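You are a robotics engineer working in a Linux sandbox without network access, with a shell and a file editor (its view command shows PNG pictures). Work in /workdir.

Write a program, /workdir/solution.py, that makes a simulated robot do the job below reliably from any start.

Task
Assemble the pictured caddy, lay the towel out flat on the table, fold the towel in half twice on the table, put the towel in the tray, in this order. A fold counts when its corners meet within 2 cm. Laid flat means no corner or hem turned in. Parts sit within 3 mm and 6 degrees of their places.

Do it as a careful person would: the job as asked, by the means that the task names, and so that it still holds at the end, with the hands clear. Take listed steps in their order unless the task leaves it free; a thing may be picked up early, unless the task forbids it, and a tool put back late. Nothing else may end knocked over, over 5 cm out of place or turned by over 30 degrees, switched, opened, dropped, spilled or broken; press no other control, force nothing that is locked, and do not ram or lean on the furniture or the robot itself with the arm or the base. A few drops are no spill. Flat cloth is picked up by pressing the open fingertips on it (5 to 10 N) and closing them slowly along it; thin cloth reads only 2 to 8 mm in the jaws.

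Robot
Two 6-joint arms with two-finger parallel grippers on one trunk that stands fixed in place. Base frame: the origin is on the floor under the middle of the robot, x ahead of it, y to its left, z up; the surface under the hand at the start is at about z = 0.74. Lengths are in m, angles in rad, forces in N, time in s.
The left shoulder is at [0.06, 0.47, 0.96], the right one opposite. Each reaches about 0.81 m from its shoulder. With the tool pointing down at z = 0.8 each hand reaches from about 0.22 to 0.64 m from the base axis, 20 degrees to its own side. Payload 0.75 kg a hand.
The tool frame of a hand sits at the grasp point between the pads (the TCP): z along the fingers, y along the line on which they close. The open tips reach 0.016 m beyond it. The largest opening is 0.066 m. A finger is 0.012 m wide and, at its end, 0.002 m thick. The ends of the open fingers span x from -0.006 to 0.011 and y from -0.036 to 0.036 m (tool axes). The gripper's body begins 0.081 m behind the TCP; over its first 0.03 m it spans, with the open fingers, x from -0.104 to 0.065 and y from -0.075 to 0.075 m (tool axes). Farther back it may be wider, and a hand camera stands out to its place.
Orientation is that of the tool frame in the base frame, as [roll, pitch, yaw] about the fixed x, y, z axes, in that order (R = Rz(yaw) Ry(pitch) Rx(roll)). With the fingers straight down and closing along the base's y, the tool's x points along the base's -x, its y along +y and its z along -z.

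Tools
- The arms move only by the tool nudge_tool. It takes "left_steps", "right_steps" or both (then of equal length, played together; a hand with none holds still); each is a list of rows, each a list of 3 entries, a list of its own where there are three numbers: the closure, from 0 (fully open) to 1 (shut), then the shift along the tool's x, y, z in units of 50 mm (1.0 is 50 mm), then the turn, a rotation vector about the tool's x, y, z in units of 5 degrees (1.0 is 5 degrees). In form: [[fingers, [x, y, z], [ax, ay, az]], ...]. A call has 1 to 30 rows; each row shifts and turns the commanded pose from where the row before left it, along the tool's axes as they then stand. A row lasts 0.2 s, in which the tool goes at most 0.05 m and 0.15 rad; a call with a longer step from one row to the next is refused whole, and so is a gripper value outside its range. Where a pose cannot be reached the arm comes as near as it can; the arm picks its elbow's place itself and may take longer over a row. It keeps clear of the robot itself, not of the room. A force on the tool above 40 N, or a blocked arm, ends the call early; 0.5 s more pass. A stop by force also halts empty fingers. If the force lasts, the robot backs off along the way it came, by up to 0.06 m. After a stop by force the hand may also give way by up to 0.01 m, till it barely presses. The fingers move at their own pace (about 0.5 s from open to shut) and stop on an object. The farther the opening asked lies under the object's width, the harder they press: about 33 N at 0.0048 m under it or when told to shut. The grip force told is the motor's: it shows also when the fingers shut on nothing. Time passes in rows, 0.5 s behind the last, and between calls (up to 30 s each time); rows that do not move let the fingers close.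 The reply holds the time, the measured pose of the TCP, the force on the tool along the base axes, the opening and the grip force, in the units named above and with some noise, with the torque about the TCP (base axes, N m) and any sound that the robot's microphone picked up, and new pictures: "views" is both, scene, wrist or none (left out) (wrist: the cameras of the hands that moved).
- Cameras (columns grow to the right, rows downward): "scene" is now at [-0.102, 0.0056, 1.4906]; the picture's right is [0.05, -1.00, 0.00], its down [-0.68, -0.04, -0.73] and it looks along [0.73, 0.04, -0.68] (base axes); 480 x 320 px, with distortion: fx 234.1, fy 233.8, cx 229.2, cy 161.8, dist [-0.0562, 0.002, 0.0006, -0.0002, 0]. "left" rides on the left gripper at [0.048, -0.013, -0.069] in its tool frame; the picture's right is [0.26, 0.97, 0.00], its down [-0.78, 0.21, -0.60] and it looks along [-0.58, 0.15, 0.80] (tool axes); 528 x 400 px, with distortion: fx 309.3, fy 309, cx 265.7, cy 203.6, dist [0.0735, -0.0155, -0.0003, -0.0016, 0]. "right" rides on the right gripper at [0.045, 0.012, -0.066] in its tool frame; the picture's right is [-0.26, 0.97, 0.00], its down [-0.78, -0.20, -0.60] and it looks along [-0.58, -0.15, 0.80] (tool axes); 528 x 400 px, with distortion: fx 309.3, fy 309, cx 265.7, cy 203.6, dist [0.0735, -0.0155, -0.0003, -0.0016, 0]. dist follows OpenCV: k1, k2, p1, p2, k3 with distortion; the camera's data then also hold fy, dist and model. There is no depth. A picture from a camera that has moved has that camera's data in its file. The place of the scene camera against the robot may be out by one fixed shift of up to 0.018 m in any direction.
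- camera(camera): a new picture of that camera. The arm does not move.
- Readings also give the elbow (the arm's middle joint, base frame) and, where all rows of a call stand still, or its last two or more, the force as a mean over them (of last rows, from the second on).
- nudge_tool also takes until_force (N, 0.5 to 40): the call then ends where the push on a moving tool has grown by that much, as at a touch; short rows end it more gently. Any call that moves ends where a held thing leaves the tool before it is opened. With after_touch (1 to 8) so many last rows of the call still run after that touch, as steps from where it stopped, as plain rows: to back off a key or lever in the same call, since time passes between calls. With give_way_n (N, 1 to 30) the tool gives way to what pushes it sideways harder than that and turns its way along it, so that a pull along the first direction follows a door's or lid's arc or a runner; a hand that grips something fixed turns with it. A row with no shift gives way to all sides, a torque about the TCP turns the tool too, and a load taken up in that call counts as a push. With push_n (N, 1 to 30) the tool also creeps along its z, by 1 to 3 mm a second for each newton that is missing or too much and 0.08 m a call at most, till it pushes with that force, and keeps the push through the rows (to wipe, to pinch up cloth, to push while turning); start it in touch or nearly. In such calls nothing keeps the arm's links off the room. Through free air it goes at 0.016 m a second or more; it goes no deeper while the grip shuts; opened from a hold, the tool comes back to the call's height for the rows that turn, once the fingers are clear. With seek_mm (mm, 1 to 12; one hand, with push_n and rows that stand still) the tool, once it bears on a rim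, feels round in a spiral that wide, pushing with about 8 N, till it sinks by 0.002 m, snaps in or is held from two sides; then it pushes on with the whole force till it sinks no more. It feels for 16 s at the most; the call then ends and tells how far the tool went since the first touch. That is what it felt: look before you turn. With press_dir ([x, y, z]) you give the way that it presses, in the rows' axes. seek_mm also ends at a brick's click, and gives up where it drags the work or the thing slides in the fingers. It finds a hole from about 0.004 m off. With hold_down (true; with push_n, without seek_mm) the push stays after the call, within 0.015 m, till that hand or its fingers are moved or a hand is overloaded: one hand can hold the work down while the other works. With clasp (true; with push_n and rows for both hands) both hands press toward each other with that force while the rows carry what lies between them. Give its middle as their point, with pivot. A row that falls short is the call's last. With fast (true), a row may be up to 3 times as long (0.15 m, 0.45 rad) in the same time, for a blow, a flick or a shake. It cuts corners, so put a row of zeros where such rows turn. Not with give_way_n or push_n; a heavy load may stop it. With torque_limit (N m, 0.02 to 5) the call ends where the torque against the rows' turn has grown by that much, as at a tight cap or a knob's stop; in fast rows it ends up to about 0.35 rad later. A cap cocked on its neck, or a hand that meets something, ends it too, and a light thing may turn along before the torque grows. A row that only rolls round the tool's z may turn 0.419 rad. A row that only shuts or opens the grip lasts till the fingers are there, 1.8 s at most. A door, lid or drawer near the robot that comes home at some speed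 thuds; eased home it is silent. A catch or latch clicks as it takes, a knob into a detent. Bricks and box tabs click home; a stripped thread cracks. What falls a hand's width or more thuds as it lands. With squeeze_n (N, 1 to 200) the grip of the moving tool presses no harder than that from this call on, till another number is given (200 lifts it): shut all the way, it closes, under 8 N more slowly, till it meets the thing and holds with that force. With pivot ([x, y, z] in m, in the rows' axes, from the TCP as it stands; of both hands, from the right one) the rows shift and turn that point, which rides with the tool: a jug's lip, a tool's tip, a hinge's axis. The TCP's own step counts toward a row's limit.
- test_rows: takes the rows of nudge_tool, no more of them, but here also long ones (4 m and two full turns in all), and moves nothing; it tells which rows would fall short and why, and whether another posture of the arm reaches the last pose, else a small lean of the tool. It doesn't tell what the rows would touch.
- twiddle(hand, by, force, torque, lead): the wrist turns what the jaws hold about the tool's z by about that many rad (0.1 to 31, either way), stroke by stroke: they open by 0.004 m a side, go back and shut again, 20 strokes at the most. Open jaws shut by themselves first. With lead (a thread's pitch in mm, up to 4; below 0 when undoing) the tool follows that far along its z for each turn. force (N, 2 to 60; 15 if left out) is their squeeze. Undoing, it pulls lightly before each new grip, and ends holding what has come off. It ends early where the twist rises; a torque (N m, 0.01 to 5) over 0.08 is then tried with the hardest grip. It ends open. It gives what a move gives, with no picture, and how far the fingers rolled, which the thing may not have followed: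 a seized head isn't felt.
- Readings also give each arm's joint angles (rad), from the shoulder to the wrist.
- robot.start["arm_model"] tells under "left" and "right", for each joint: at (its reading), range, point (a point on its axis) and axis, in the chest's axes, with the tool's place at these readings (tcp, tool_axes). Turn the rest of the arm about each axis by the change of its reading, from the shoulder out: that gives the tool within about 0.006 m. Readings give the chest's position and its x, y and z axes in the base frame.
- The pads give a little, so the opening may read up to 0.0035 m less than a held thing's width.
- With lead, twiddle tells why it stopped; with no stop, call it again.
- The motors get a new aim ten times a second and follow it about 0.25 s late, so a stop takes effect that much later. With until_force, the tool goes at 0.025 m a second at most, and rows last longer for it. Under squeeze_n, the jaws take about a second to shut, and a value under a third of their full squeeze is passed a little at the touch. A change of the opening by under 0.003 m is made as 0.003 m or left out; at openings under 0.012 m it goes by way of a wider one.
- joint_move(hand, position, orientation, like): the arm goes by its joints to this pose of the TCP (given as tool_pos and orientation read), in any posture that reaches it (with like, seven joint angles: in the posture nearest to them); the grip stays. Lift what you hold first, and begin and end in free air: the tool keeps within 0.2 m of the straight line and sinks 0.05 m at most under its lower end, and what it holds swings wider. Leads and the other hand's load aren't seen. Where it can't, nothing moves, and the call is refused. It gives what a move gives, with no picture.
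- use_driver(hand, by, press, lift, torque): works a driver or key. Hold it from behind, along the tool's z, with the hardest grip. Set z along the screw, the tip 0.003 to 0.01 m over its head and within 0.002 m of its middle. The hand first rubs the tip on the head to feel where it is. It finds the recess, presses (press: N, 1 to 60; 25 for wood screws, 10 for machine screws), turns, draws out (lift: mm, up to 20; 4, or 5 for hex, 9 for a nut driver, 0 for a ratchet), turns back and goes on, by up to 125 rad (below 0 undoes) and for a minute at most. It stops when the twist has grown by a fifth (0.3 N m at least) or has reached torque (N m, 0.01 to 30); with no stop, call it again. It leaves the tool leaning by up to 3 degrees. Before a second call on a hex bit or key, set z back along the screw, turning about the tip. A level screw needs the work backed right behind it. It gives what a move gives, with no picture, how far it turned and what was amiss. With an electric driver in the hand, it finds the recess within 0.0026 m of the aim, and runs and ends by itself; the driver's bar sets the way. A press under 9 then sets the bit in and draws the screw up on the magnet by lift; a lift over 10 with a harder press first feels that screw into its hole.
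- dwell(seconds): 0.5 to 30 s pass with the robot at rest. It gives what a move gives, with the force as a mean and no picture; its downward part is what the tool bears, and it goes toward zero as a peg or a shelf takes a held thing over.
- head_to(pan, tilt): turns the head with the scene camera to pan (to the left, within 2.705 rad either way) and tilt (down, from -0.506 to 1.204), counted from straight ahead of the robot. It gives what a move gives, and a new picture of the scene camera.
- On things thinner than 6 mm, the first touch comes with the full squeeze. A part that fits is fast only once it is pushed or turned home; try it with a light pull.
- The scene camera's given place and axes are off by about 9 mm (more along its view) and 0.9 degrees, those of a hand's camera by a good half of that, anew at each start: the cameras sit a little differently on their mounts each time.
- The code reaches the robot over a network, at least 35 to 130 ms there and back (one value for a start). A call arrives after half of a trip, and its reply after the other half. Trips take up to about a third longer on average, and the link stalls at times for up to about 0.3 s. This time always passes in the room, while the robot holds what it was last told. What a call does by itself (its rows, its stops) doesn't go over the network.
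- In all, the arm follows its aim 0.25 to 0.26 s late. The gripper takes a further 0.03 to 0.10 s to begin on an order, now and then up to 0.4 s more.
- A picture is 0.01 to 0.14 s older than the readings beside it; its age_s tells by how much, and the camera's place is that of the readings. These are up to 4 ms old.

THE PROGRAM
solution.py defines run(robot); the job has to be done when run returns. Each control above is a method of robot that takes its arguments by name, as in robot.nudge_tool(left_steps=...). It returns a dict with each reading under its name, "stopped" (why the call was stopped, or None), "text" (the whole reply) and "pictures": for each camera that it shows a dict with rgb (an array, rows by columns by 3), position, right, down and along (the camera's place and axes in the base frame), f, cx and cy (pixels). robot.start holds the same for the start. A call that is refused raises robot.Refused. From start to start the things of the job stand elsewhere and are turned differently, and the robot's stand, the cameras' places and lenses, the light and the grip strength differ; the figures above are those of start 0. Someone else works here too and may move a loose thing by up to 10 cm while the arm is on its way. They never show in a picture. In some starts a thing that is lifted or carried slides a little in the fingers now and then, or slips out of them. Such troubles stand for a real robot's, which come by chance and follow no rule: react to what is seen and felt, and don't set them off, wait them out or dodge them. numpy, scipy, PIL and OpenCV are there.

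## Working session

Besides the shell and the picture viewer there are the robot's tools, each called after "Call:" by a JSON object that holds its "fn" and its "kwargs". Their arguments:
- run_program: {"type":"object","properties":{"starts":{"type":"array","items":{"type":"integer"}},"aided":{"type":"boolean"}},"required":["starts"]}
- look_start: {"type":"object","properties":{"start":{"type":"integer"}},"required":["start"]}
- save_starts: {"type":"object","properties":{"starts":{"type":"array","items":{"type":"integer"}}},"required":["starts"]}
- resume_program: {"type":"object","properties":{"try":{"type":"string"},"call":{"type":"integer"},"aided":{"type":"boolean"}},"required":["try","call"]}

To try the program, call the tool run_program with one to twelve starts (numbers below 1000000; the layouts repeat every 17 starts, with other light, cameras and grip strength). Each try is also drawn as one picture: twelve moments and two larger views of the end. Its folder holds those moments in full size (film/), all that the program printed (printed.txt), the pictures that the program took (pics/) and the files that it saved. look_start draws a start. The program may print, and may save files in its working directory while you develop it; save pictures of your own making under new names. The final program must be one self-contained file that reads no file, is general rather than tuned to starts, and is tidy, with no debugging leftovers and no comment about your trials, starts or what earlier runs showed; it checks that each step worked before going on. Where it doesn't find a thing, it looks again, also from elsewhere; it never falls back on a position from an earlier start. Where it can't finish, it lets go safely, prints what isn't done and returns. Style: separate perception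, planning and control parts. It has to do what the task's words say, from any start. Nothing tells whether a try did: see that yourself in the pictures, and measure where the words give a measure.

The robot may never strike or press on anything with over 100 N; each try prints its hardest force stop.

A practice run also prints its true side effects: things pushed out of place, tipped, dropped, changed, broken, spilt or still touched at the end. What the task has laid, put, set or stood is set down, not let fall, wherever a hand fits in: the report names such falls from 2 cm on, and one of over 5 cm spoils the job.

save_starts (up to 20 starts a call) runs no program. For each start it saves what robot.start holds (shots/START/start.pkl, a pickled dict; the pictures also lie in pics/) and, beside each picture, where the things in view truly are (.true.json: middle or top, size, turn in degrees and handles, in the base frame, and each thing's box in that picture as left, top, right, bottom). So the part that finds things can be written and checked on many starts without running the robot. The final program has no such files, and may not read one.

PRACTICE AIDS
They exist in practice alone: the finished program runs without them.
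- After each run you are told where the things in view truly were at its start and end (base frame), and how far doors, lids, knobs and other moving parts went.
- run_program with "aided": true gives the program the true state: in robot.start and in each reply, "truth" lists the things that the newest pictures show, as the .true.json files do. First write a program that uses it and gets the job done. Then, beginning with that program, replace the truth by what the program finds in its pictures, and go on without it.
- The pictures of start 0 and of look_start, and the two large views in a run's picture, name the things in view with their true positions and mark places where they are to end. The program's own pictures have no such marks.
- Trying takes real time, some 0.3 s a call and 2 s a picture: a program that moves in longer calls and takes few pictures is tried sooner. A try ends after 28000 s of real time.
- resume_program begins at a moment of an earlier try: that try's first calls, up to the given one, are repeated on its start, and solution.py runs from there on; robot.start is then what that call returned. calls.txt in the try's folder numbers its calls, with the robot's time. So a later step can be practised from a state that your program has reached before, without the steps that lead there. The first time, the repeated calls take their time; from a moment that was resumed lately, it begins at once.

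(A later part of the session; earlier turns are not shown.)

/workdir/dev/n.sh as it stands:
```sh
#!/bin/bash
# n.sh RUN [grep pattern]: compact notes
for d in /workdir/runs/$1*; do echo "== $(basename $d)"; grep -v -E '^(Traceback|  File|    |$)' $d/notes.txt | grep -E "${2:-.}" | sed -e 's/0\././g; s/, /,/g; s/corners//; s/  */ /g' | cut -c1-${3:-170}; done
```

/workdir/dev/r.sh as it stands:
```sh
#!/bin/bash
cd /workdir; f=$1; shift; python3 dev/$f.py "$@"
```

Call:
{"fn": "run_program", "kwargs": {"starts": [0,1,2,3,4,6,8,10,15,16,22,26], "aided": true}}

```text
start 0: the program ran to its end; ended at 686 s after 275 calls; force stops 0; side effects: tea towel is still touched; picture: runs/054_start0/film.png
truly, at the start (base frame, m): sink caddy middle [0.32, -0.445, 0.751], turned -92.0 degrees; soap grid middle [0.445, -0.431, 0.758], turned -84.0 degrees; brush cup middle [0.457, -0.567, 0.773], turned 96.0 degrees; olive soap middle [0.575, -0.41, 0.76], turned -93.0 degrees; pot brush middle [0.642, -0.639, 0.756], turned 52.0 degrees; towel middle [0.507, 0.237, 0.761], its own corners [[0.552, 0.225, 0.741], [0.433, 0.115, 0.752], [0.53, 0.194, 0.797], [0.53, 0.418, 0.741]], 25% lying open; table top [0.645, -0.41, 0.74], turned 90.0 degrees; towel tray top [0.474, -0.194, 0.744], turned -96.0 degrees; tray middle [0.474, -0.194, 0.754], turned -96.0 degrees; yellow soap board middle [0.496, -0.469, 0.744], turned -84.0 degrees
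truly, at the end (base frame, m): sink caddy middle [0.32, -0.445, 0.751], turned -92.0 degrees; soap grid middle [0.445, -0.431, 0.758], turned -84.0 degrees; brush cup middle [0.457, -0.567, 0.773], turned 96.0 degrees; olive soap middle [0.575, -0.41, 0.76], turned -93.0 degrees; pot brush middle [0.642, -0.639, 0.756], turned 52.0 degrees; towel middle [0.44, 0.21, 0.752], its own corners [[0.39, 0.252, 0.741], [0.305, 0.148, 0.741], [0.603, 0.197, 0.759], [0.396, 0.194, 0.744]], 27% lying open; table top [0.645, -0.41, 0.74], turned 90.0 degrees; towel tray top [0.474, -0.194, 0.744], turned -96.0 degrees
EXC RuntimeError('time limit')

start 1: the program ran to its end; ended at 698 s after 279 calls; force stops 0; side effects: tea towel is still touched; picture: runs/054_start1/film.png
truly, at the start (base frame, m): sink caddy middle [0.382, -0.482, 0.751], turned 73.0 degrees; soap grid middle [0.548, -0.432, 0.758], turned -6.0 degrees; brush cup middle [0.506, -0.5, 0.773], turned -93.0 degrees; olive soap middle [0.642, -0.377, 0.76], turned 99.0 degrees; pot brush middle [0.578, -0.516, 0.79], turned 177.0 degrees; towel middle [0.515, 0.301, 0.762], its own corners [[0.542, 0.238, 0.745], [0.424, 0.237, 0.741], [0.56, 0.283, 0.781], [0.676, 0.394, 0.741]], 25% lying open; table top [0.695, -0.36, 0.74], turned 90.0 degrees; towel tray top [0.542, -0.145, 0.744], turned -77.0 degrees; tray middle [0.542, -0.145, 0.754], turned -77.0 degrees; yellow soap board middle [0.556, -0.445, 0.744], turned -93.0 degrees
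truly, at the end (base frame, m): sink caddy middle [0.382, -0.482, 0.751], turned 73.0 degrees; soap grid middle [0.548, -0.432, 0.758], turned -6.0 degrees; brush cup middle [0.506, -0.5, 0.773], turned -93.0 degrees; olive soap middle [0.642, -0.377, 0.76], turned 99.0 degrees; pot brush middle [0.578, -0.516, 0.79], turned 177.0 degrees; towel middle [0.49, 0.206, 0.757], its own corners [[0.38, 0.177, 0.743], [0.402, 0.255, 0.741], [0.679, 0.309, 0.792], [0.476, 0.21, 0.779]], 26% lying open; table top [0.695, -0.36, 0.74], turned 90.0 degrees; towel tray top [0.542, -0.145, 0.744], turned -77.0 degrees
EXC RuntimeError('time limit')

start 2: the program ran to its end; ended at 661 s after 254 calls; force stops 0; side effects: tea towel is still touched; picture: runs/054_start2/film.png
truly, at the start (base frame, m): sink caddy middle [0.326, -0.555, 0.751], turned 109.0 degrees; soap grid middle [0.405, -0.396, 0.754], turned 16.0 degrees; brush cup middle [0.578, -0.541, 0.773], turned -121.0 degrees; olive soap middle [0.581, -0.392, 0.76], turned -74.0 degrees; pot brush middle [0.642, -0.472, 0.776], turned -90.0 degrees; towel middle [0.513, 0.254, 0.763], its own corners [[0.561, 0.186, 0.749], [0.472, 0.136, 0.742], [0.566, 0.244, 0.769], [0.57, 0.442, 0.741]], 24% lying open; table top [0.645, -0.41, 0.74], turned 90.0 degrees; towel tray top [0.425, -0.187, 0.744], turned -89.0 degrees; tray middle [0.425, -0.187, 0.754], turned -89.0 degrees; yellow soap board middle [0.505, -0.465, 0.744], turned -90.0 degrees
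truly, at the end (base frame, m): sink caddy middle [0.326, -0.555, 0.751], turned 109.0 degrees; soap grid middle [0.405, -0.396, 0.754], turned 16.0 degrees; brush cup middle [0.578, -0.541, 0.773], turned -121.0 degrees; olive soap middle [0.581, -0.392, 0.76], turned -74.0 degrees; pot brush middle [0.642, -0.472, 0.776], turned -90.0 degrees; towel middle [0.534, 0.118, 0.879], its own corners [[0.535, 0.162, 0.986], [0.562, 0.126, 0.971], [0.384, 0.116, 0.745], [0.426, 0.01, 0.747]], 23% lying open; table top [0.645, -0.41, 0.74], turned 90.0 degrees; towel tray top [0.425, -0.187, 0.744], turned -89.0 degrees
EXC RuntimeError('time limit')

start 3: the program ran to its end; ended at 741 s after 309 calls; force stops 4, the hardest at 54 N; side effects: tea towel is still touched; picture: runs/054_start3/film.png
truly, at the start (base frame, m): sink caddy middle [0.319, -0.424, 0.751], turned -62.0 degrees; soap grid middle [0.44, -0.306, 0.758], turned 89.0 degrees; brush cup middle [0.454, -0.474, 0.77], turned -71.0 degrees; olive soap middle [0.566, -0.333, 0.76], turned -179.0 degrees; pot brush middle [0.552, -0.405, 0.79], turned 113.0 degrees; towel middle [0.513, 0.357, 0.765], its own corners [[0.578, 0.318, 0.742], [0.455, 0.25, 0.769], [0.497, 0.309, 0.809], [0.583, 0.545, 0.741]], 24% lying open; table top [0.645, -0.31, 0.74], turned 90.0 degrees; towel tray top [0.469, -0.088, 0.744], turned -106.0 degrees; tray middle [0.469, -0.088, 0.754], turned -106.0 degrees; yellow soap board middle [0.505, -0.365, 0.744], turned -90.0 degrees
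truly, at the end (base frame, m): sink caddy middle [0.319, -0.424, 0.751], turned -62.0 degrees; brush cup middle [0.454, -0.474, 0.77], turned -71.0 degrees; olive soap middle [0.566, -0.333, 0.76], turned -179.0 degrees; pot brush middle [0.552, -0.405, 0.79], turned 113.0 degrees; towel middle [0.5, 0.134, 0.884], its own corners [[0.573, 0.154, 0.851], [0.558, 0.194, 1.101], [0.511, 0.089, 0.741], [0.331, 0.155, 0.753]], 20% lying open; table top [0.645, -0.31, 0.74], turned 90.0 degrees; tray middle [0.469, -0.088, 0.754], turned -106.0 degrees
EXC RuntimeError('time limit')

start 4: the program ran to its end; ended at 694 s after 257 calls; force stops 0; side effects: tea towel is still touched; picture: runs/054_start4/film.png
truly, at the start (base frame, m): sink caddy middle [0.333, -0.363, 0.751], turned 102.0 degrees; soap grid middle [0.458, -0.322, 0.758], turned -90.0 degrees; brush cup middle [0.45, -0.456, 0.773], turned -23.0 degrees; olive soap middle [0.586, -0.308, 0.76], turned -123.0 degrees; pot brush middle [0.528, -0.546, 0.756], turned -11.0 degrees; towel middle [0.501, 0.383, 0.759], its own corners [[0.552, 0.311, 0.741], [0.409, 0.309, 0.741], [0.432, 0.451, 0.741], [0.635, 0.516, 0.741]], 30% lying open; table top [0.645, -0.31, 0.74], turned 90.0 degrees; towel tray top [0.431, -0.082, 0.744], turned -83.0 degrees; tray middle [0.431, -0.082, 0.754], turned -83.0 degrees
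truly, at the end (base frame, m): sink caddy middle [0.333, -0.363, 0.751], turned 102.0 degrees; soap grid middle [0.458, -0.322, 0.758], turned -90.0 degrees; brush cup middle [0.45, -0.456, 0.773], turned -23.0 degrees; olive soap middle [0.586, -0.308, 0.76], turned -123.0 degrees; pot brush middle [0.528, -0.546, 0.756], turned -11.0 degrees; towel middle [0.264, 0.147, 1.094], its own corners [[0.209, 0.135, 0.866], [0.293, 0.162, 0.847], [0.323, 0.065, 1.201], [0.209, 0.147, 1.24]], 12% lying open; table top [0.645, -0.31, 0.74], turned 90.0 degrees; towel tray top [0.431, -0.082, 0.744], turned -83.0 degrees
EXC RuntimeError('time limit')

start 6: the program ran to its end; ended at 719 s after 291 calls; force stops 0; side effects: tea towel is still touched; picture: runs/054_start6/film.png
truly, at the start (base frame, m): sink caddy middle [0.317, -0.466, 0.751], turned -81.0 degrees; soap grid middle [0.451, -0.403, 0.758], turned 10.0 degrees; brush cup middle [0.429, -0.564, 0.773], turned -163.0 degrees; olive soap middle [0.596, -0.431, 0.76], turned -149.0 degrees; pot brush middle [0.595, -0.518, 0.79], turned -54.0 degrees; towel middle [0.482, 0.268, 0.76], its own corners [[0.519, 0.209, 0.76], [0.406, 0.174, 0.741], [0.479, 0.34, 0.772], [0.621, 0.394, 0.741]], 26% lying open; table top [0.645, -0.41, 0.74], turned 90.0 degrees; towel tray top [0.472, -0.21, 0.744], turned -91.0 degrees; tray middle [0.472, -0.21, 0.754], turned -91.0 degrees; yellow soap board middle [0.513, -0.478, 0.744], turned -92.0 degrees
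truly, at the end (base frame, m): sink caddy middle [0.317, -0.466, 0.751], turned -81.0 degrees; soap grid middle [0.451, -0.403, 0.758], turned 10.0 degrees; brush cup middle [0.429, -0.564, 0.773], turned -163.0 degrees; towel middle [0.487, 0.194, 0.759], its own corners [[0.516, 0.455, 0.785], [0.317, 0.359, 0.758], [0.468, -0.025, 0.778], [0.474, 0.021, 0.753]], 49% lying open; towel tray top [0.472, -0.21, 0.744], turned -91.0 degrees; tray middle [0.472, -0.21, 0.754], turned -91.0 degrees; caddy leaflet middle [0.818, -0.29, 0.873], turned -87.0 degrees
EXC RuntimeError('time limit')

start 8: the program ran to its end; ended at 745 s after 329 calls; force stops 1, the hardest at 40 N; side effects: none; picture: runs/054_start8/film.png
truly, at the start (base frame, m): sink caddy middle [0.325, -0.493, 0.751], turned -61.0 degrees; soap grid middle [0.505, -0.4, 0.758], turned -91.0 degrees; brush cup middle [0.461, -0.481, 0.773], turned -91.0 degrees; olive soap middle [0.598, -0.413, 0.76], turned -176.0 degrees; pot brush middle [0.555, -0.483, 0.79], turned -91.0 degrees; towel middle [0.501, 0.326, 0.759], its own corners [[0.527, 0.235, 0.741], [0.399, 0.288, 0.774], [0.463, 0.361, 0.747], [0.683, 0.432, 0.741]], 28% lying open; table top [0.645, -0.36, 0.74], turned 90.0 degrees; towel tray top [0.476, -0.14, 0.744], turned -80.0 degrees; tray middle [0.476, -0.14, 0.754], turned -80.0 degrees; yellow soap board middle [0.509, -0.424, 0.744], turned -91.0 degrees
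truly, at the end (base frame, m): sink caddy middle [0.325, -0.493, 0.751], turned -61.0 degrees; soap grid middle [0.505, -0.4, 0.758], turned -91.0 degrees; brush cup middle [0.461, -0.481, 0.773], turned -91.0 degrees; olive soap middle [0.598, -0.413, 0.76], turned -176.0 degrees; pot brush middle [0.555, -0.483, 0.79], turned -91.0 degrees; towel middle [0.44, 0.229, 0.754], its own corners [[0.452, 0.19, 0.741], [0.313, 0.277, 0.741], [0.673, 0.311, 0.741], [0.463, 0.249, 0.758]], 28% lying open; table top [0.645, -0.36, 0.74], turned 90.0 degrees; towel tray top [0.476, -0.14, 0.744], turned -80.0 degrees
EXC RuntimeError('time limit')

start 10: the program ran to its end; ended at 720 s after 292 calls; force stops 1, the hardest at 40 N; side effects: none; picture: runs/054_start10/film.png
truly, at the start (base frame, m): sink caddy middle [0.361, -0.5, 0.751], turned -94.0 degrees; soap grid middle [0.534, -0.374, 0.758], turned -95.0 degrees; brush cup middle [0.526, -0.475, 0.773], turned -95.0 degrees; olive soap middle [0.652, -0.403, 0.76], turned -71.0 degrees; pot brush middle [0.596, -0.495, 0.79], turned 159.0 degrees; towel middle [0.462, 0.334, 0.762], its own corners [[0.503, 0.273, 0.765], [0.393, 0.239, 0.741], [0.53, 0.329, 0.795], [0.546, 0.431, 0.744]], 23% lying open; table top [0.695, -0.36, 0.74], turned 90.0 degrees; towel tray top [0.532, -0.178, 0.744], turned -91.0 degrees; tray middle [0.532, -0.178, 0.754], turned -91.0 degrees; yellow soap board middle [0.577, -0.421, 0.744], turned -95.0 degrees
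truly, at the end (base frame, m): sink caddy middle [0.361, -0.5, 0.751], turned -94.0 degrees; soap grid middle [0.534, -0.374, 0.758], turned -95.0 degrees; brush cup middle [0.526, -0.475, 0.773], turned -95.0 degrees; olive soap middle [0.652, -0.403, 0.76], turned -71.0 degrees; pot brush middle [0.596, -0.495, 0.79], turned 159.0 degrees; towel middle [0.47, 0.233, 0.753], its own corners [[0.681, 0.306, 0.741], [0.494, 0.284, 0.741], [0.499, 0.099, 0.741], [0.308, 0.202, 0.746]], 31% lying open; table top [0.695, -0.36, 0.74], turned 90.0 degrees; towel tray top [0.532, -0.178, 0.744], turned -91.0 degrees
EXC RuntimeError('time limit')

start 15: the program ran to its end; ended at 736 s after 272 calls; force stops 0; side effects: none; picture: runs/054_start15/film.png
truly, at the start (base frame, m): sink caddy middle [0.328, -0.628, 0.751], turned -84.0 degrees; soap grid middle [0.471, -0.533, 0.758], turned -93.0 degrees; brush cup middle [0.521, -0.626, 0.773], turned 86.0 degrees; olive soap middle [0.569, -0.514, 0.76], turned 24.0 degrees; pot brush middle [0.597, -0.631, 0.79], turned 121.0 degrees; towel middle [0.404, 0.172, 0.762], its own corners [[0.449, 0.093, 0.744], [0.325, 0.09, 0.741], [0.436, 0.14, 0.768], [0.531, 0.296, 0.741]], 24% lying open; table top [0.645, -0.51, 0.74], turned 90.0 degrees; towel tray top [0.503, -0.298, 0.744], turned -98.0 degrees; tray middle [0.503, -0.298, 0.754], turned -98.0 degrees; yellow soap board middle [0.516, -0.579, 0.744], turned -93.0 degrees
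truly, at the end (base frame, m): sink caddy middle [0.328, -0.628, 0.751], turned -84.0 degrees; soap grid middle [0.471, -0.533, 0.758], turned -93.0 degrees; brush cup middle [0.521, -0.626, 0.773], turned 86.0 degrees; olive soap middle [0.569, -0.514, 0.76], turned 24.0 degrees; pot brush middle [0.597, -0.631, 0.79], turned 121.0 degrees; towel middle [0.461, 0.104, 0.754], its own corners [[0.553, 0.188, 0.741], [0.584, 0.137, 0.75], [0.364, 0.026, 0.745], [0.336, 0.037, 0.741]], 30% lying open; table top [0.645, -0.51, 0.74], turned 90.0 degrees; towel tray top [0.503, -0.298, 0.744], turned -98.0 degrees
EXC RuntimeError('time limit')

start 16: the program ran to its end; ended at 752 s after 307 calls; force stops 1, the hardest at 40 N; side effects: tea towel is still touched; picture: runs/054_start16/film.png
truly, at the start (base frame, m): sink caddy middle [0.383, -0.537, 0.751], turned -97.0 degrees; soap grid middle [0.535, -0.481, 0.758], turned 36.0 degrees; brush cup middle [0.552, -0.614, 0.773], turned 35.0 degrees; olive soap middle [0.654, -0.515, 0.759], turned -35.0 degrees; pot brush middle [0.64, -0.608, 0.79], turned -25.0 degrees; towel middle [0.478, 0.214, 0.762], its own corners [[0.519, 0.147, 0.741], [0.429, 0.088, 0.747], [0.497, 0.245, 0.784], [0.517, 0.39, 0.741]], 24% lying open; table top [0.695, -0.46, 0.74], turned 90.0 degrees; towel tray top [0.498, -0.268, 0.744], turned -97.0 degrees; tray middle [0.498, -0.268, 0.754], turned -97.0 degrees; yellow soap board middle [0.56, -0.532, 0.744], turned -84.0 degrees
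truly, at the end (base frame, m): sink caddy middle [0.383, -0.537, 0.751], turned -97.0 degrees; soap grid middle [0.535, -0.481, 0.758], turned 36.0 degrees; brush cup middle [0.552, -0.614, 0.773], turned 35.0 degrees; olive soap middle [0.654, -0.515, 0.759], turned -35.0 degrees; pot brush middle [0.64, -0.608, 0.79], turned -25.0 degrees; towel middle [0.507, 0.126, 0.755], its own corners [[0.411, 0.201, 0.741], [0.45, 0.011, 0.748], [0.421, 0.161, 0.741], [0.623, 0.21, 0.76]], 27% lying open; table top [0.695, -0.46, 0.74], turned 90.0 degrees; towel tray top [0.498, -0.268, 0.744], turned -97.0 degrees; tray middle [0.498, -0.268, 0.754], turned -97.0 degrees
EXC RuntimeError('time limit')

start 22: the program ran to its end; ended at 620 s after 238 calls; force stops 1, the hardest at 40 N; side effects: tea towel is still touched; picture: runs/054_start22/film.png
truly, at the start (base frame, m): sink caddy middle [0.362, -0.569, 0.751], turned -94.0 degrees; soap grid middle [0.485, -0.484, 0.758], turned 105.0 degrees; brush cup middle [0.55, -0.6, 0.773], turned 82.0 degrees; olive soap middle [0.629, -0.461, 0.76], turned -120.0 degrees; pot brush middle [0.632, -0.548, 0.79], turned 50.0 degrees; towel middle [0.499, 0.232, 0.764], its own corners [[0.541, 0.146, 0.744], [0.433, 0.125, 0.773], [0.521, 0.174, 0.797], [0.569, 0.411, 0.741]], 23% lying open; table top [0.695, -0.46, 0.74], turned 90.0 degrees; towel tray top [0.54, -0.256, 0.744], turned -100.0 degrees; tray middle [0.54, -0.256, 0.754], turned -100.0 degrees
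truly, at the end (base frame, m): sink caddy middle [0.362, -0.569, 0.751], turned -94.0 degrees; soap grid middle [0.485, -0.484, 0.758], turned 105.0 degrees; brush cup middle [0.55, -0.6, 0.773], turned 82.0 degrees; olive soap middle [0.629, -0.461, 0.76], turned -120.0 degrees; towel middle [0.547, 0.128, 0.76], its own corners [[0.432, 0.004, 0.741], [0.57, -0.079, 0.866], [0.412, 0.277, 0.743], [0.581, 0.375, 0.741]], 41% lying open; table top [0.695, -0.46, 0.74], turned 90.0 degrees; towel tray top [0.54, -0.256, 0.744], turned -100.0 degrees; tray middle [0.54, -0.256, 0.754], turned -100.0 degrees; caddy leaflet middle [0.869, -0.342, 0.873], turned -91.0 degrees; yellow soap board middle [0.56, -0.527, 0.744], turned -80.0 degrees
EXC RuntimeError('time limit')

start 26: the program ran to its end; ended at 710 s after 275 calls; force stops 2, the hardest at 54 N; side effects: none; picture: runs/054_start26/film.png
truly, at the start (base frame, m): sink caddy middle [0.329, -0.448, 0.751], turned -96.0 degrees; soap grid middle [0.435, -0.399, 0.758], turned -9.0 degrees; brush cup middle [0.477, -0.5, 0.773], turned -177.0 degrees; olive soap middle [0.592, -0.353, 0.76], turned 151.0 degrees; pot brush middle [0.684, -0.427, 0.756], turned 66.0 degrees; towel middle [0.465, 0.296, 0.76], its own corners [[0.483, 0.225, 0.741], [0.348, 0.272, 0.744], [0.39, 0.323, 0.762], [0.62, 0.427, 0.741]], 27% lying open; table top [0.645, -0.36, 0.74], turned 90.0 degrees; towel tray top [0.454, -0.139, 0.744], turned -78.0 degrees; tray middle [0.454, -0.139, 0.754], turned -78.0 degrees
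truly, at the end (base frame, m): sink caddy middle [0.329, -0.448, 0.751], turned -96.0 degrees; soap grid middle [0.435, -0.399, 0.758], turned -9.0 degrees; brush cup middle [0.477, -0.5, 0.773], turned -177.0 degrees; olive soap middle [0.592, -0.353, 0.76], turned 151.0 degrees; pot brush middle [0.684, -0.427, 0.756], turned 66.0 degrees; towel middle [0.41, 0.14, 0.745], its own corners [[0.518, 0.06, 0.743], [0.518, 0.056, 0.741], [0.519, 0.064, 0.753], [0.52, 0.053, 0.748]], 26% lying open; table top [0.645, -0.36, 0.74], turned 90.0 degrees; towel tray top [0.454, -0.139, 0.744], turned -78.0 degrees
EXC RuntimeError('time limit')
```

```bash
cd /workdir
dev/n.sh 054 'FLAT|DONE|TRAY|END|RETRY|MOVE|variant' 120 | sed -e 's/<- .*put_towel_away//; s/MOVE //' | awk '/^==/{printf "\n%s\n",$0;next} /^(fling|turn|drag|slide|fetch)/{printf "%s; ",$0;next} {print}' | cut -c1-260
```

```text
== 054_start0
variant Bite(opening=.038,outer=-.006,tilt=.06,sweep=.0,thinnest=.001,flap=.022,insets=(.027,.027))
turn 380; RETRY # 76 a move ended early: stopped in row 14 (left hand): the held thing left the tool; the commanded pose is now th
turn 381; turn 380; fling 380; turn 421; turn 409; 
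== 054_start1
variant Bite(opening=.038,outer=-.006,tilt=.06,sweep=.0,thinnest=.001,flap=.022,insets=(.036,.036))
RETRY # 77 no corner of the towel was caught <- lay_flat take_diagonal
RETRY # 138 no corner of the towel was caught <- lay_flat take_diagonal
RETRY # 198 no corner of the towel was caught <- lay_flat take_diagonal
fetch; 
== 054_start10
variant Bite(opening=.038,outer=-.006,tilt=.06,sweep=.0,thinnest=.001,flap=.022,insets=(.036,.036))
turn 393; fling 380; fling 379; FLAT # 98 t 229 {} .96
DONE fold_sheet # 121 t 288 {'10': [32,36],'32': [9,9]} .49
drag -101; drag -1; DONE turn_strip # 146 t 379 {'10': [30,30],'32': [10,10]} .44
DONE fold_strip # 168 t 423 {'10': [31,32],'20': [14,15],'21': [32,34],'30': [5,8],'31': [31,33],'32': [9,9]} .26
drag -78; DONE turn_packet # 182 t 467 {'10': [30,30],'20': [14,15],'21': [32,33],'30': [5,6],'31': [30,31],'32': [9,9]} .25
RETRY # 217 a side of the towel could not be pinched up <- stow put_in_tray take_side
RETRY # 225 the towel does not lie in the tray  stow
RETRY # 285 no corner of the towel was caught <- lay_flat take_diagonal

== 054_start15
variant Bite(opening=.038,outer=-.006,tilt=.06,sweep=.0,thinnest=.001,flap=.022,insets=(.036,.036))
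RETRY # 88 the towel did not open along its diagonal <- lay_flat take_long_hem upper_peak
turn 318; RETRY # 156 a place on the towel is out of reach <- lay_flat take_diagonal take_tip tip_pinch edge_pinch pinch_pose
RETRY # 168 a place on the towel is out of reach <- lay_flat take_diagonal take_tip tip_pinch edge_pinch pinch_pose
RETRY # 178 a place on the towel is out of reach <- lay_flat take_diagonal take_tip tip_pinch edge_pinch pinch_pose
fetch; RETRY # 250 no corner of the towel was caught <- lay_flat take_diagonal

== 054_start16
variant Bite(opening=.038,outer=-.006,tilt=.06,sweep=.0,thinnest=.001,flap=.022,insets=(.027,.027))
turn 380; fling 383; turn 381; turn 431; fling 380; turn 381; turn 376; turn 385; RETRY # 253 a move ended early: stopped in row 9 (right hand): the force on the tool passed its limit at 40 N (the readi
turn 366; 
== 054_start2
variant Bite(opening=.038,outer=-.006,tilt=.06,sweep=.0,thinnest=.001,flap=.022,insets=(.036,.036))
RETRY # 65 no corner of the towel was caught <- lay_flat take_diagonal
turn 380; turn 417; turn 416; turn 393; turn 432; 
== 054_start22
variant Bite(opening=.038,outer=-.006,tilt=.06,sweep=.0,thinnest=.001,flap=.022,insets=(.036,.036))
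turn 374; turn 380; turn 285; turn 364; turn 400; 
== 054_start26
variant Bite(opening=.038,outer=-.006,tilt=.06,sweep=.0,thinnest=.001,flap=.022,insets=(.027,.027))
turn 368; RETRY # 77 the towel did not open along its diagonal <- lay_flat take_long_hem upper_peak
turn 353; fling 407; FLAT # 197 t 496 {} .99
DONE fold_sheet # 223 t 560 {'10': [4,6],'32': [8,10]} .51
drag -100; drag -18; DONE turn_strip # 248 t 649 {'10': [3,5],'32': [6,9]} .5
DONE fold_strip # 272 t 697 {'10': [4,4],'20': [4,11],'21': [8,14],'30': [7,9],'31': [4,8],'32': [11,12]} .26

== 054_start3
variant Bite(opening=.038,outer=-.006,tilt=.06,sweep=.0,thinnest=.001,flap=.022,insets=(.027,.027))
turn 428; fling 400; FLAT # 64 t 154 {} .98
DONE fold_sheet # 92 t 223 {'10': [25,28],'32': [7,17]} .51
drag -102; DONE turn_strip # 107 t 291 {'10': [25,27],'32': [3,3]} .44
DONE fold_strip # 144 t 357 {'10': [19,20],'20': [13,14],'21': [9,9],'30': [12,15],'31': [8,8],'32': [1,1]} .26
drag -96; DONE turn_packet # 158 t 401 {'10': [26,26],'20': [19,20],'21': [8,8],'30': [20,21],'31': [6,6],'32': [2,2]} .26
RETRY # 207 a side of the towel could not be pinched up <- stow put_in_tray take_side
RETRY # 215 the towel does not lie in the tray  stow
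RETRY # 275 no corner of the towel was caught <- lay_flat take_diagonal

== 054_start4
variant Bite(opening=.038,outer=-.006,tilt=.06,sweep=.0,thinnest=.001,flap=.022,insets=(.027,.027))
RETRY # 99 the towel did not open along its diagonal <- lay_flat take_long_hem upper_peak
RETRY # 167 no corner of the towel was caught <- lay_flat take_diagonal
RETRY # 229 no corner of the towel was caught <- lay_flat take_diagonal
fetch; 
== 054_start6
variant Bite(opening=.038,outer=-.006,tilt=.06,sweep=.0,thinnest=.001,flap=.022,insets=(.036,.036))
turn 380; fling 380; fling 380; FLAT # 94 t 205 {} .97
RETRY # 108 a move ended early: stopped in row 10 (right hand): the held thing left the tool; the commanded pose is now 
DONE fold_sheet # 119 t 278 {'10': [65,65],'30': [71,71],'31': [57,57]} .32
RETRY # 119 the towel does not lie as it should  fold_twice _advance
turn 359; RETRY # 227 no corner of the towel was caught <- lay_flat take_diagonal

== 054_start8
variant Bite(opening=.038,outer=-.006,tilt=.06,sweep=.0,thinnest=.001,flap=.022,insets=(.027,.027))
turn 356; fling 429; fling 411; FLAT # 95 t 230 {} .98
RETRY # 102 a move ended early: stopped in row 9 (right hand): the force on the tool passed its limit at 40 N (the readi
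DONE fold_sheet # 111 t 273 {} .98
DONE fold_sheet # 131 t 324 {'10': [34,50],'32': [32,48]} .49
drag -94; DONE turn_strip # 146 t 385 {'10': [47,52],'32': [31,46]} .47
RETRY # 190 a side of the towel could not be pinched up <- _advance fold_strip fold take_side
DONE fold_strip # 196 t 464 {'10': [49,52],'32': [31,46]} .46
RETRY # 240 a side of the towel could not be pinched up <- _advance fold_strip fold take_side
DONE fold_strip # 247 t 540 {'10': [53,54],'32': [30,46]} .45
RETRY # 255 joint_move was refused: it found no way there; nothing moved <- _advance fold_strip fold take_side pinch pla
DONE fold_strip # 263 t 578 {'10': [66,67],'32': [31,47]} .44
RETRY # 263 the towel does not lie as it should  fold_twice _advance
RETRY # 324 no corner of the towel was caught <- lay_flat take_diagonal
```

```bash
cd /workdir; dev/n.sh 054_start1/ . 150 | head -0; for s in 1 4; do echo == $s; grep -E "pinch|tail|free|RETRY|peak" runs/054_start$s/notes.txt | sed -e 's/, /,/g; s/  */ /g; s/pinch # //; s/\[38,-6\]//' | cut -c1-110 | head -34; done
```

```text
== 1
 free [675,399] 95 0.8
 18 l  at [636,386] ax 119 lean 9 w 0.0 c 3 [46,16,-8] []
 26 l  at [637,391] ax 128 lean 12 w 0.002 c 3 [39,13,2] []
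 tail [101,133] dist 236 angle 138
 tail [106,89] dist 203 angle 134
 49 l  at [341,327] ax 117 lean 3 w 0.0101 c 0 [-11,-94,-13] []
 tail [194,147] dist 146 angle 93
 66 l  at [367,261] ax 44 lean 3 w 0.0035 c 2 [-2,-2,3] []
 tail [158,59] dist 194 angle 87
RETRY # 77 no corner of the towel was caught <- lay_flat take_diagonal
 free [697,255] 97 1.8
 91 l  at [644,231] ax 29 lean 20 w 0.0039 c 2 [-43,21,1] []
 tail [201,63] dist 155 angle 132
 109 l  at [397,313] ax 97 lean 3 w 0.0078 c 1 [28,-98,-8] []
 tail [317,81] dist 58 angle 83
 127 l  at [491,254] ax 26 lean 3 w 0.0031 c 3 [-3,1,1] []
 tail [187,-2] dist 204 angle 134
RETRY # 138 no corner of the towel was caught <- lay_flat take_diagonal
 free [718,317] 83 0.6
 151 l  at [683,313] ax 78 lean 23 w 0.0023 c 3 [2,-14,8] []
 tail [191,120] dist 148 angle 117
 168 l  at [397,357] ax 107 lean 3 w 0.0023 c 1 [-4,-19,-8] []
 tail [301,196] dist 74 angle 142
 187 l  at [387,219] ax 51 lean 3 w 0.002 c 3 [12,41,-12] []
 tail [169,5] dist 214 angle 58
RETRY # 198 no corner of the towel was caught <- lay_flat take_diagonal
 206 l [40,12] at [406,251] ax 90 lean 0 w 0.0023 c 0 [-6,0,-12] [[4,-52,-12],[33,25,-12]]
 free [380,306] 99 1.1
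 224 l  at [422,306] ax 108 lean 3 w 0.0023 c 3 [-34,-48,3] []
 tail [195,-6] dist 203 angle 117
 242 l  at [394,237] ax 42 lean 3 w 0.0023 c 1 [18,-33,-4] [[-13,29,29]]
 tail [194,103] dist 149 angle 122
 261 l  at [354,274] ax 13 lean 3 w 0.002 c 3 [20,-27,-10] [[-18,42,7]]
 tail [119,84] dist 224 angle 123
== 4
 free [637,518] 86 0.3
 17 l  at [595,522] ax 65 lean 3 w 0.0022 c 3 [24,-6,23] []
 tail [106,46] dist 249 angle 93
 tail [86,54] dist 235 angle 91
 tail [84,61] dist 220 angle 92
 56 l  at [303,239] ax 39 lean 3 w 0.0031 c 0 [-46,9,-8] []
 tail [297,170] dist 54 angle 67
 73 l  at [372,322] ax 66 lean 3 w 0.0018 c 0 [-25,10,6] [[44,31,9]]
 tail [123,55] dist 230 angle 101
 tail [83,82] dist 223 angle 139
 96 r  at [355,137] ax 177 lean 32 w 0.007 c 2 [-24,47,27] []
RETRY # 99 the towel did not open along its diagonal <- lay_flat take_long_hem upper_peak
 free [404,531] 94 0.7
 120 l  at [439,518] ax 78 lean 3 w 0.0025 c 0 [-19,2,27] []
 tail [128,95] dist 213 angle 115
 138 l  at [316,239] ax 67 lean 3 w 0.0029 c 3 [29,66,-12] []
 tail [178,72] dist 173 angle 96
 156 l  at [292,256] ax 51 lean 3 w 0.0025 c 1 [0,40,-13] [[41,-39,-13]]
 tail [241,46] dist 133 angle 77
RETRY # 167 no corner of the towel was caught <- lay_flat take_diagonal
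 free [306,259] 89 0.7
 182 l  at [327,228] ax 27 lean 3 w 0.002 c 3 [2,-46,-14] []
 tail [266,67] dist 98 angle 133
 200 l  at [365,251] ax 12 lean 3 w 0.0018 c 1 [-4,16,11] [[28,44,-12]]
 tail [359,74] dist 63 angle 110
 218 l  at [420,395] ax 115 lean 3 w 0.0025 c 0 [3,2,0] [[9,-34,-11]]
 tail [309,138] dist 30 angle 100
RETRY # 229 no corner of the towel was caught <- lay_flat take_diagonal
 237 l [40,12] at [369,297] ax 90 lean 0 w 0.002 c 1 [39,-64,-7] []
 free [264,306] 98 1.1
 254 l  at [298,294] ax 46 lean 3 w 0.002 c 3 [3,28,-11] []
 self.take_diagonal(*self.free_corner(outline))
 if self.take_tail():
 File "solution.py",line 2538,in take_tail
```

```bash
cd /workdir; cat dev/t73.py; dev/r.sh t73 054_start0,054_start2,054_start16,054_start22 'survey' 0.55 9 36
```

```text
# t73.py RUN pattern scale cols [max per start]: the scene picture of the first survey after each matching note
from d import *
import re,glob
ims=[]; sc=float(sys.argv[3])
for run in [d.split('/')[-1] for r in sys.argv[1].split(',') for d in sorted(glob.glob(f'/workdir/runs/{r}' if '_' in r else f'/workdir/runs/{r}_*'))]:
    L=readlog(run); lines=open(f'/workdir/runs/{run}/notes.txt').read().split('\n'); cnt=0
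    for j,line in enumerate(lines):
        if not re.search(sys.argv[2],line): continue
        m=next((m for l in lines[j:] if (m:=re.match(r'survey # (\d+)',l))),None)
        cnt+=1
        if not m or cnt>int((sys.argv+[99])[5]): continue
        i=next(i for i in range(int(m[1]),-1,-1) if 'scene' in L[i][2].get('pictures',{})); p=L[i][2]['pictures']['scene']
        t=[t for t in L[i][2].get('truth',[]) if t['name']=='towel']; U=[]
        for c in (t[0]['own_corners'] if t else []):
            d=np.array(c)-p['position']; u=np.array([d@p['right'],d@p['down']])/(d@p['along']); u*=1-.056*u@u; U.append(u*p['f']+[p['cx'],p['cy']])
        x0,y0=(np.mean(U,0)-[105,55]).astype(int).clip(0,None) if U else (40,100)
        im=cv2.resize(np.ascontiguousarray(p['rgb'][y0:y0+115,x0:x0+210,::-1]),None,fx=sc,fy=sc,interpolation=cv2.INTER_CUBIC)
        for k,u in enumerate(U): cv2.putText(im,str(k),tuple(((u-[x0,y0])*sc+[-3,4]).astype(int)),0,.35,(255,0,0))
        cv2.putText(im,f'{run.split("start")[1]} #{i} {line.strip()[:14]}',(2,11),0,.4,(0,255,255)); ims.append(im)
tile(ims,int(sys.argv[4]))
```

```bash
cd /workdir; dev/r.sh t73 054_start0,054_start2,054_start16,054_start22,054_start15,054_start26 'MOVE' 1.1 7 9; grep -n -B1 -A12 "def tip_pinch" /tmp/src_051/54*; grep -n -A22 "^class Tip" /tmp/src_051/24*
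```

```text
62-
63:    def tip_pinch(self, arm, tip, outline, bite=SMALL_BITE):
64-        return self.edge_pinch(arm, outline, tip.inside(0.024), tip.inward, 1.5, bite)
65-
66-    def take_tip(self, arm, tip, outline):
67-        """Pinches up a tip of the towel."""
68-        for bite in BITES:
69-            outline, = self.look_closely({arm: self.tip_pinch(arm, tip, outline)})
70-            tip = outline.tip_toward(tip.inward + np.pi, tip.place, 0.05)
71-            pinch(self.rig, {arm: self.tip_pinch(arm, tip, outline, bite)}, bite)
72-            if arm.holds:
73-                return
74-        raise Failure("a tip of the towel could not be pinched up")
75-
40:class Tip:
41-    """A point of the towel's outline, with the heading from it into the cloth."""
42-
43-    def __init__(self, contour, index, reach):
44-        sides = [contour[(index + way * np.arange(reach // 6, reach)) % len(contour)] for way in (1, -1)]
45-        lines = [fit_line(side) for side in sides]
46-        self.place = contour[index]
47-        self.bluntness = length(crossing(*lines) - self.place)
48-        if self.bluntness < 0.006:
49-            self.place = crossing(*lines)
50-        self.inward = bearing(lines[0][1] + lines[1][1])
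51-        self.angle = float(np.arccos(np.clip(lines[0][1] @ lines[1][1], -1, 1)))
52-        self.roughness = max(line[2] for line in lines)
53-
54-    def inside(self, depth):
55-        return self.place + depth * heading(self.inward)[:2]
56-
57-
58-class Outline:
59-    """The towel's outline on a chart of the table, as far as the views show it."""
60-
61-    STEP = 0.001  # distance between the points of the contour
62-
```

View /workdir/view/a.png

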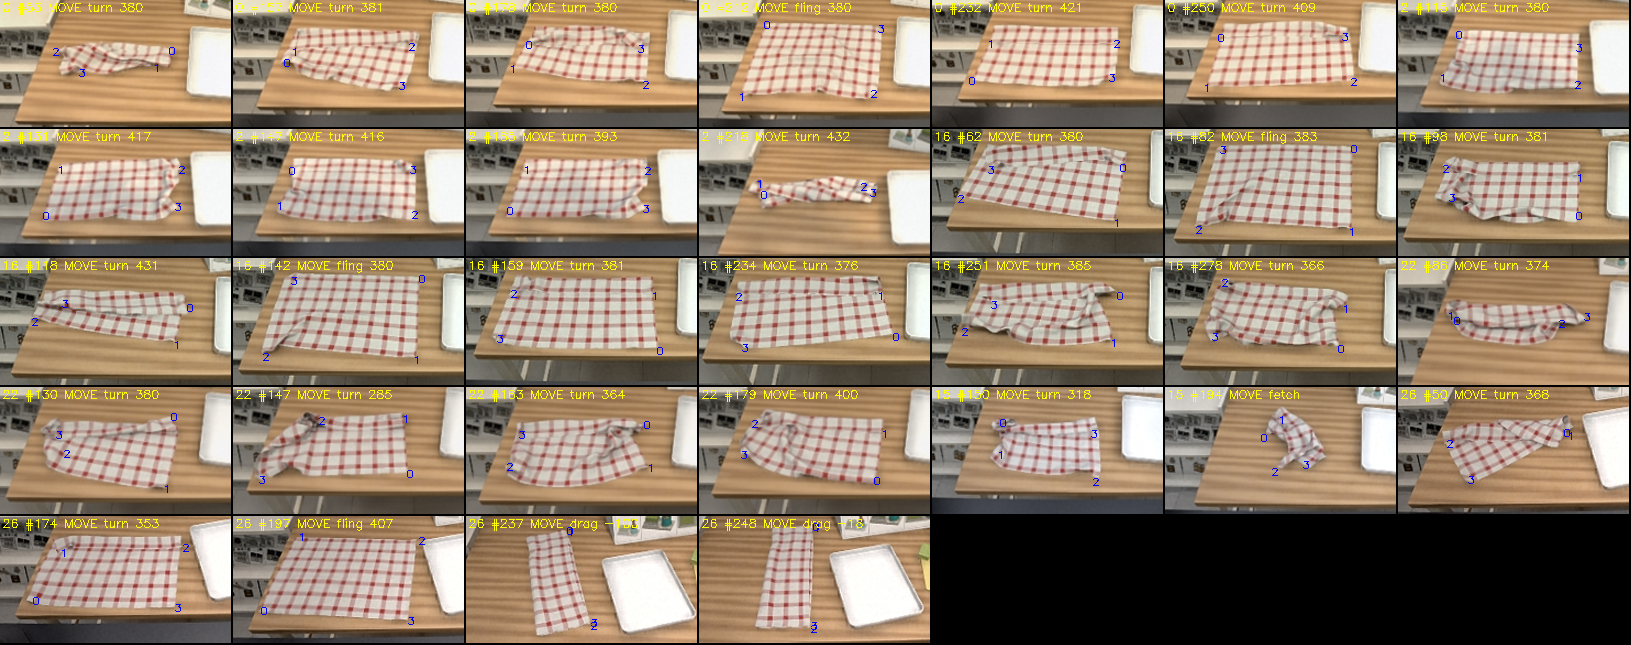

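```bash
cd /workdir; cat dev/t83.py | head -30; dev/r.sh t83 054; grep -h "  hang" runs/054_*/notes.txt | tr -d '\n' | sed -e 's/, /,/g; s/  hang//g; s/\.0//g'
```

```text
# t83.py RUNS: after each fling: how far each own corner lies inside the corner of the outline; with the number of tip (T) and hem (h) pinches that it had
from d import *
import re,glob
for run in [d.split('/')[-1] for r in sys.argv[1].split(',') for d in sorted(glob.glob(f'/workdir/runs/{r}' if '_' in r else f'/workdir/runs/{r}_*'))]:
    lines=open(f'/workdir/runs/{run}/notes.txt').read().split('\n'); ns=[]; H=['']*4; kind='T'
    for j,line in enumerate(lines):
        if re.match(r'  (free|tail|peak)',line): kind='T'
        if line.startswith('  hem'): kind='h'
        if line.startswith('diagonal'): kind='T'
        if (m:=re.search(r'pinch #.* w ([\d.]+) c (\d) \[(.*?)\]',line)) and float(m[1])>.001 and length(eval(m[3]))<45: H[int(m[2])]+=kind
        if re.search('MOVE fling',line) and (m:=next((m for l in lines[j:] if (m:=re.match(r'survey # (\d+)',l))),None)): ns.append((int(m[1]),list(H)))
    if not ns: continue
    rig,V,T=load(run); w=rig.w; lane=Lane(w.near_edge,w.left_edge,w.tray)
    for n,H in ns[:3]:
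        v=max([v for v in V['scene'] if v.call<=n],key=lambda v:v.call); c=apply(w.toMine,v.truth['towel']['own_corners'])
        try: o=Outline([v],lane.chart,w); s=Sheet(o)
        except Failure: continue
        out=[]
        for i in range(4):
            k=np.linalg.norm(s.corners-c[i,:2],axis=1).argmin(); a=unit(s.corners[k-1]-s.corners[k])+unit(s.corners[(k+1)%4]-s.corners[k])
            out.append(f"{i}{'NNFF'[k]}{'lrrl'[k]} {H[i]:6s}{(c[i,:2]-s.corners[k])@unit(a)*1000:4.0f} z{(c[i,2]-.74)*1000:<3.0f}")
        print(f'{run[:3]}:{run[9:]:2s} {n:3d}',' | '.join(out))
054:0  212 0Fl TTh     -3 z1   | 1Nl h        0 z3   | 2Nr TTh     15 z13  | 3Fr Th      13 z19 
054:10  74 0Nr h       -8 z8   | 1Fr          6 z16  | 2Fl T       -2 z2   | 3Nl h        5 z13 
054:10  98 0Nr hh      -0 z25  | 1Fr          4 z15  | 2Fl T       -2 z2   | 3Nl hh       7 z13 
054:16  82 0Fr T        2 z1   | 1Nr Th      -1 z1   | 2Nl h        5 z4   | 3Fl T       13 z1  
054:16 142 0Fr Th      -1 z3   | 1Nr Thhh     1 z1   | 2Nl hhh      4 z1   | 3Fl Th      36 z1  
054:26 197 0Nl TTh      0 z6   | 1Fl TTT      7 z1   | 2Fr TTT     -4 z8   | 3Nr TTh     -5 z6  
054:3   64 0Fr         -0 z1   | 1Nr h       -3 z1   | 2Nl h       -1 z1   | 3Fl         -2 z1  
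054:6   74 0Fr TT      -1 z1   | 1Nr h       -2 z1   | 2Nl h        1 z1   | 3Fl          3 z1  
054:6   94 0Fr TT      -3 z1   | 1Nr hh      -5 z1   | 2Nl hh      -1 z1   | 3Fl          4 z1  
054:8   74 0Nr h       -4 z16  | 1Fr T       31 z1   | 2Fl T       -0 z2   | 3Nl Th       3 z14 
054:8   95 0Nr hh      -1 z17  | 1Fr T       -1 z1   | 2Fl T       -1 z1   | 3Nl Thh      6 z13 
 [380,380] [-4,2,-5] [381,387] [-4,0,-4] [380,386] [-5,2,-4] [380,384] [-5,2,-4] [421,427] [-6,-6,-7] [409,415] [0,-0,1] [393,399] [4,-1,2] [380,385] [0,2,0] [379,384] [-7,0,-5] [318,322] [-8,5,-7] [380,383] [4,-0,3] [383,389] [-9,4,-8] [381,387] [-5,2,-5] [431,437] [-6,-1,-6] [380,385] [-3,0,-2] [381,387] [-2,1,-1] [376,382] [-3,0,-2] [385,391] [-7,3,-5] [366,369] [-7,4,-7] [380,385] [-2,1,-2] [417,423] [3,-9,1] [416,422] [-6,-8,-6] [393,399] [-2,-0,-2] [432,438] [-4,0,-5] [374,378] [-5,2,-6] [380,385] [-7,3,-6] [285,286] [-10,5,-6] [364,363] [-7,3,-7] [400,406] [-8,-1,-8] [368,373] [-2,1,-2] [353,358] [-2,1,-2] [407,413] [-0,-2,1] [428,434] [-1,-4,-3] [400,406] [1,0,1] [380,382] [-5,3,-4] [380,380] [-4,2,-4] [380,380] [-6,1,-6] [359,362] [-3,1,-2] [425,431] [-0,-1,-2] [356,359] [-3,1,-2] [429,435] [-1,-1,-2] [411,417] [3,0,2]
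```

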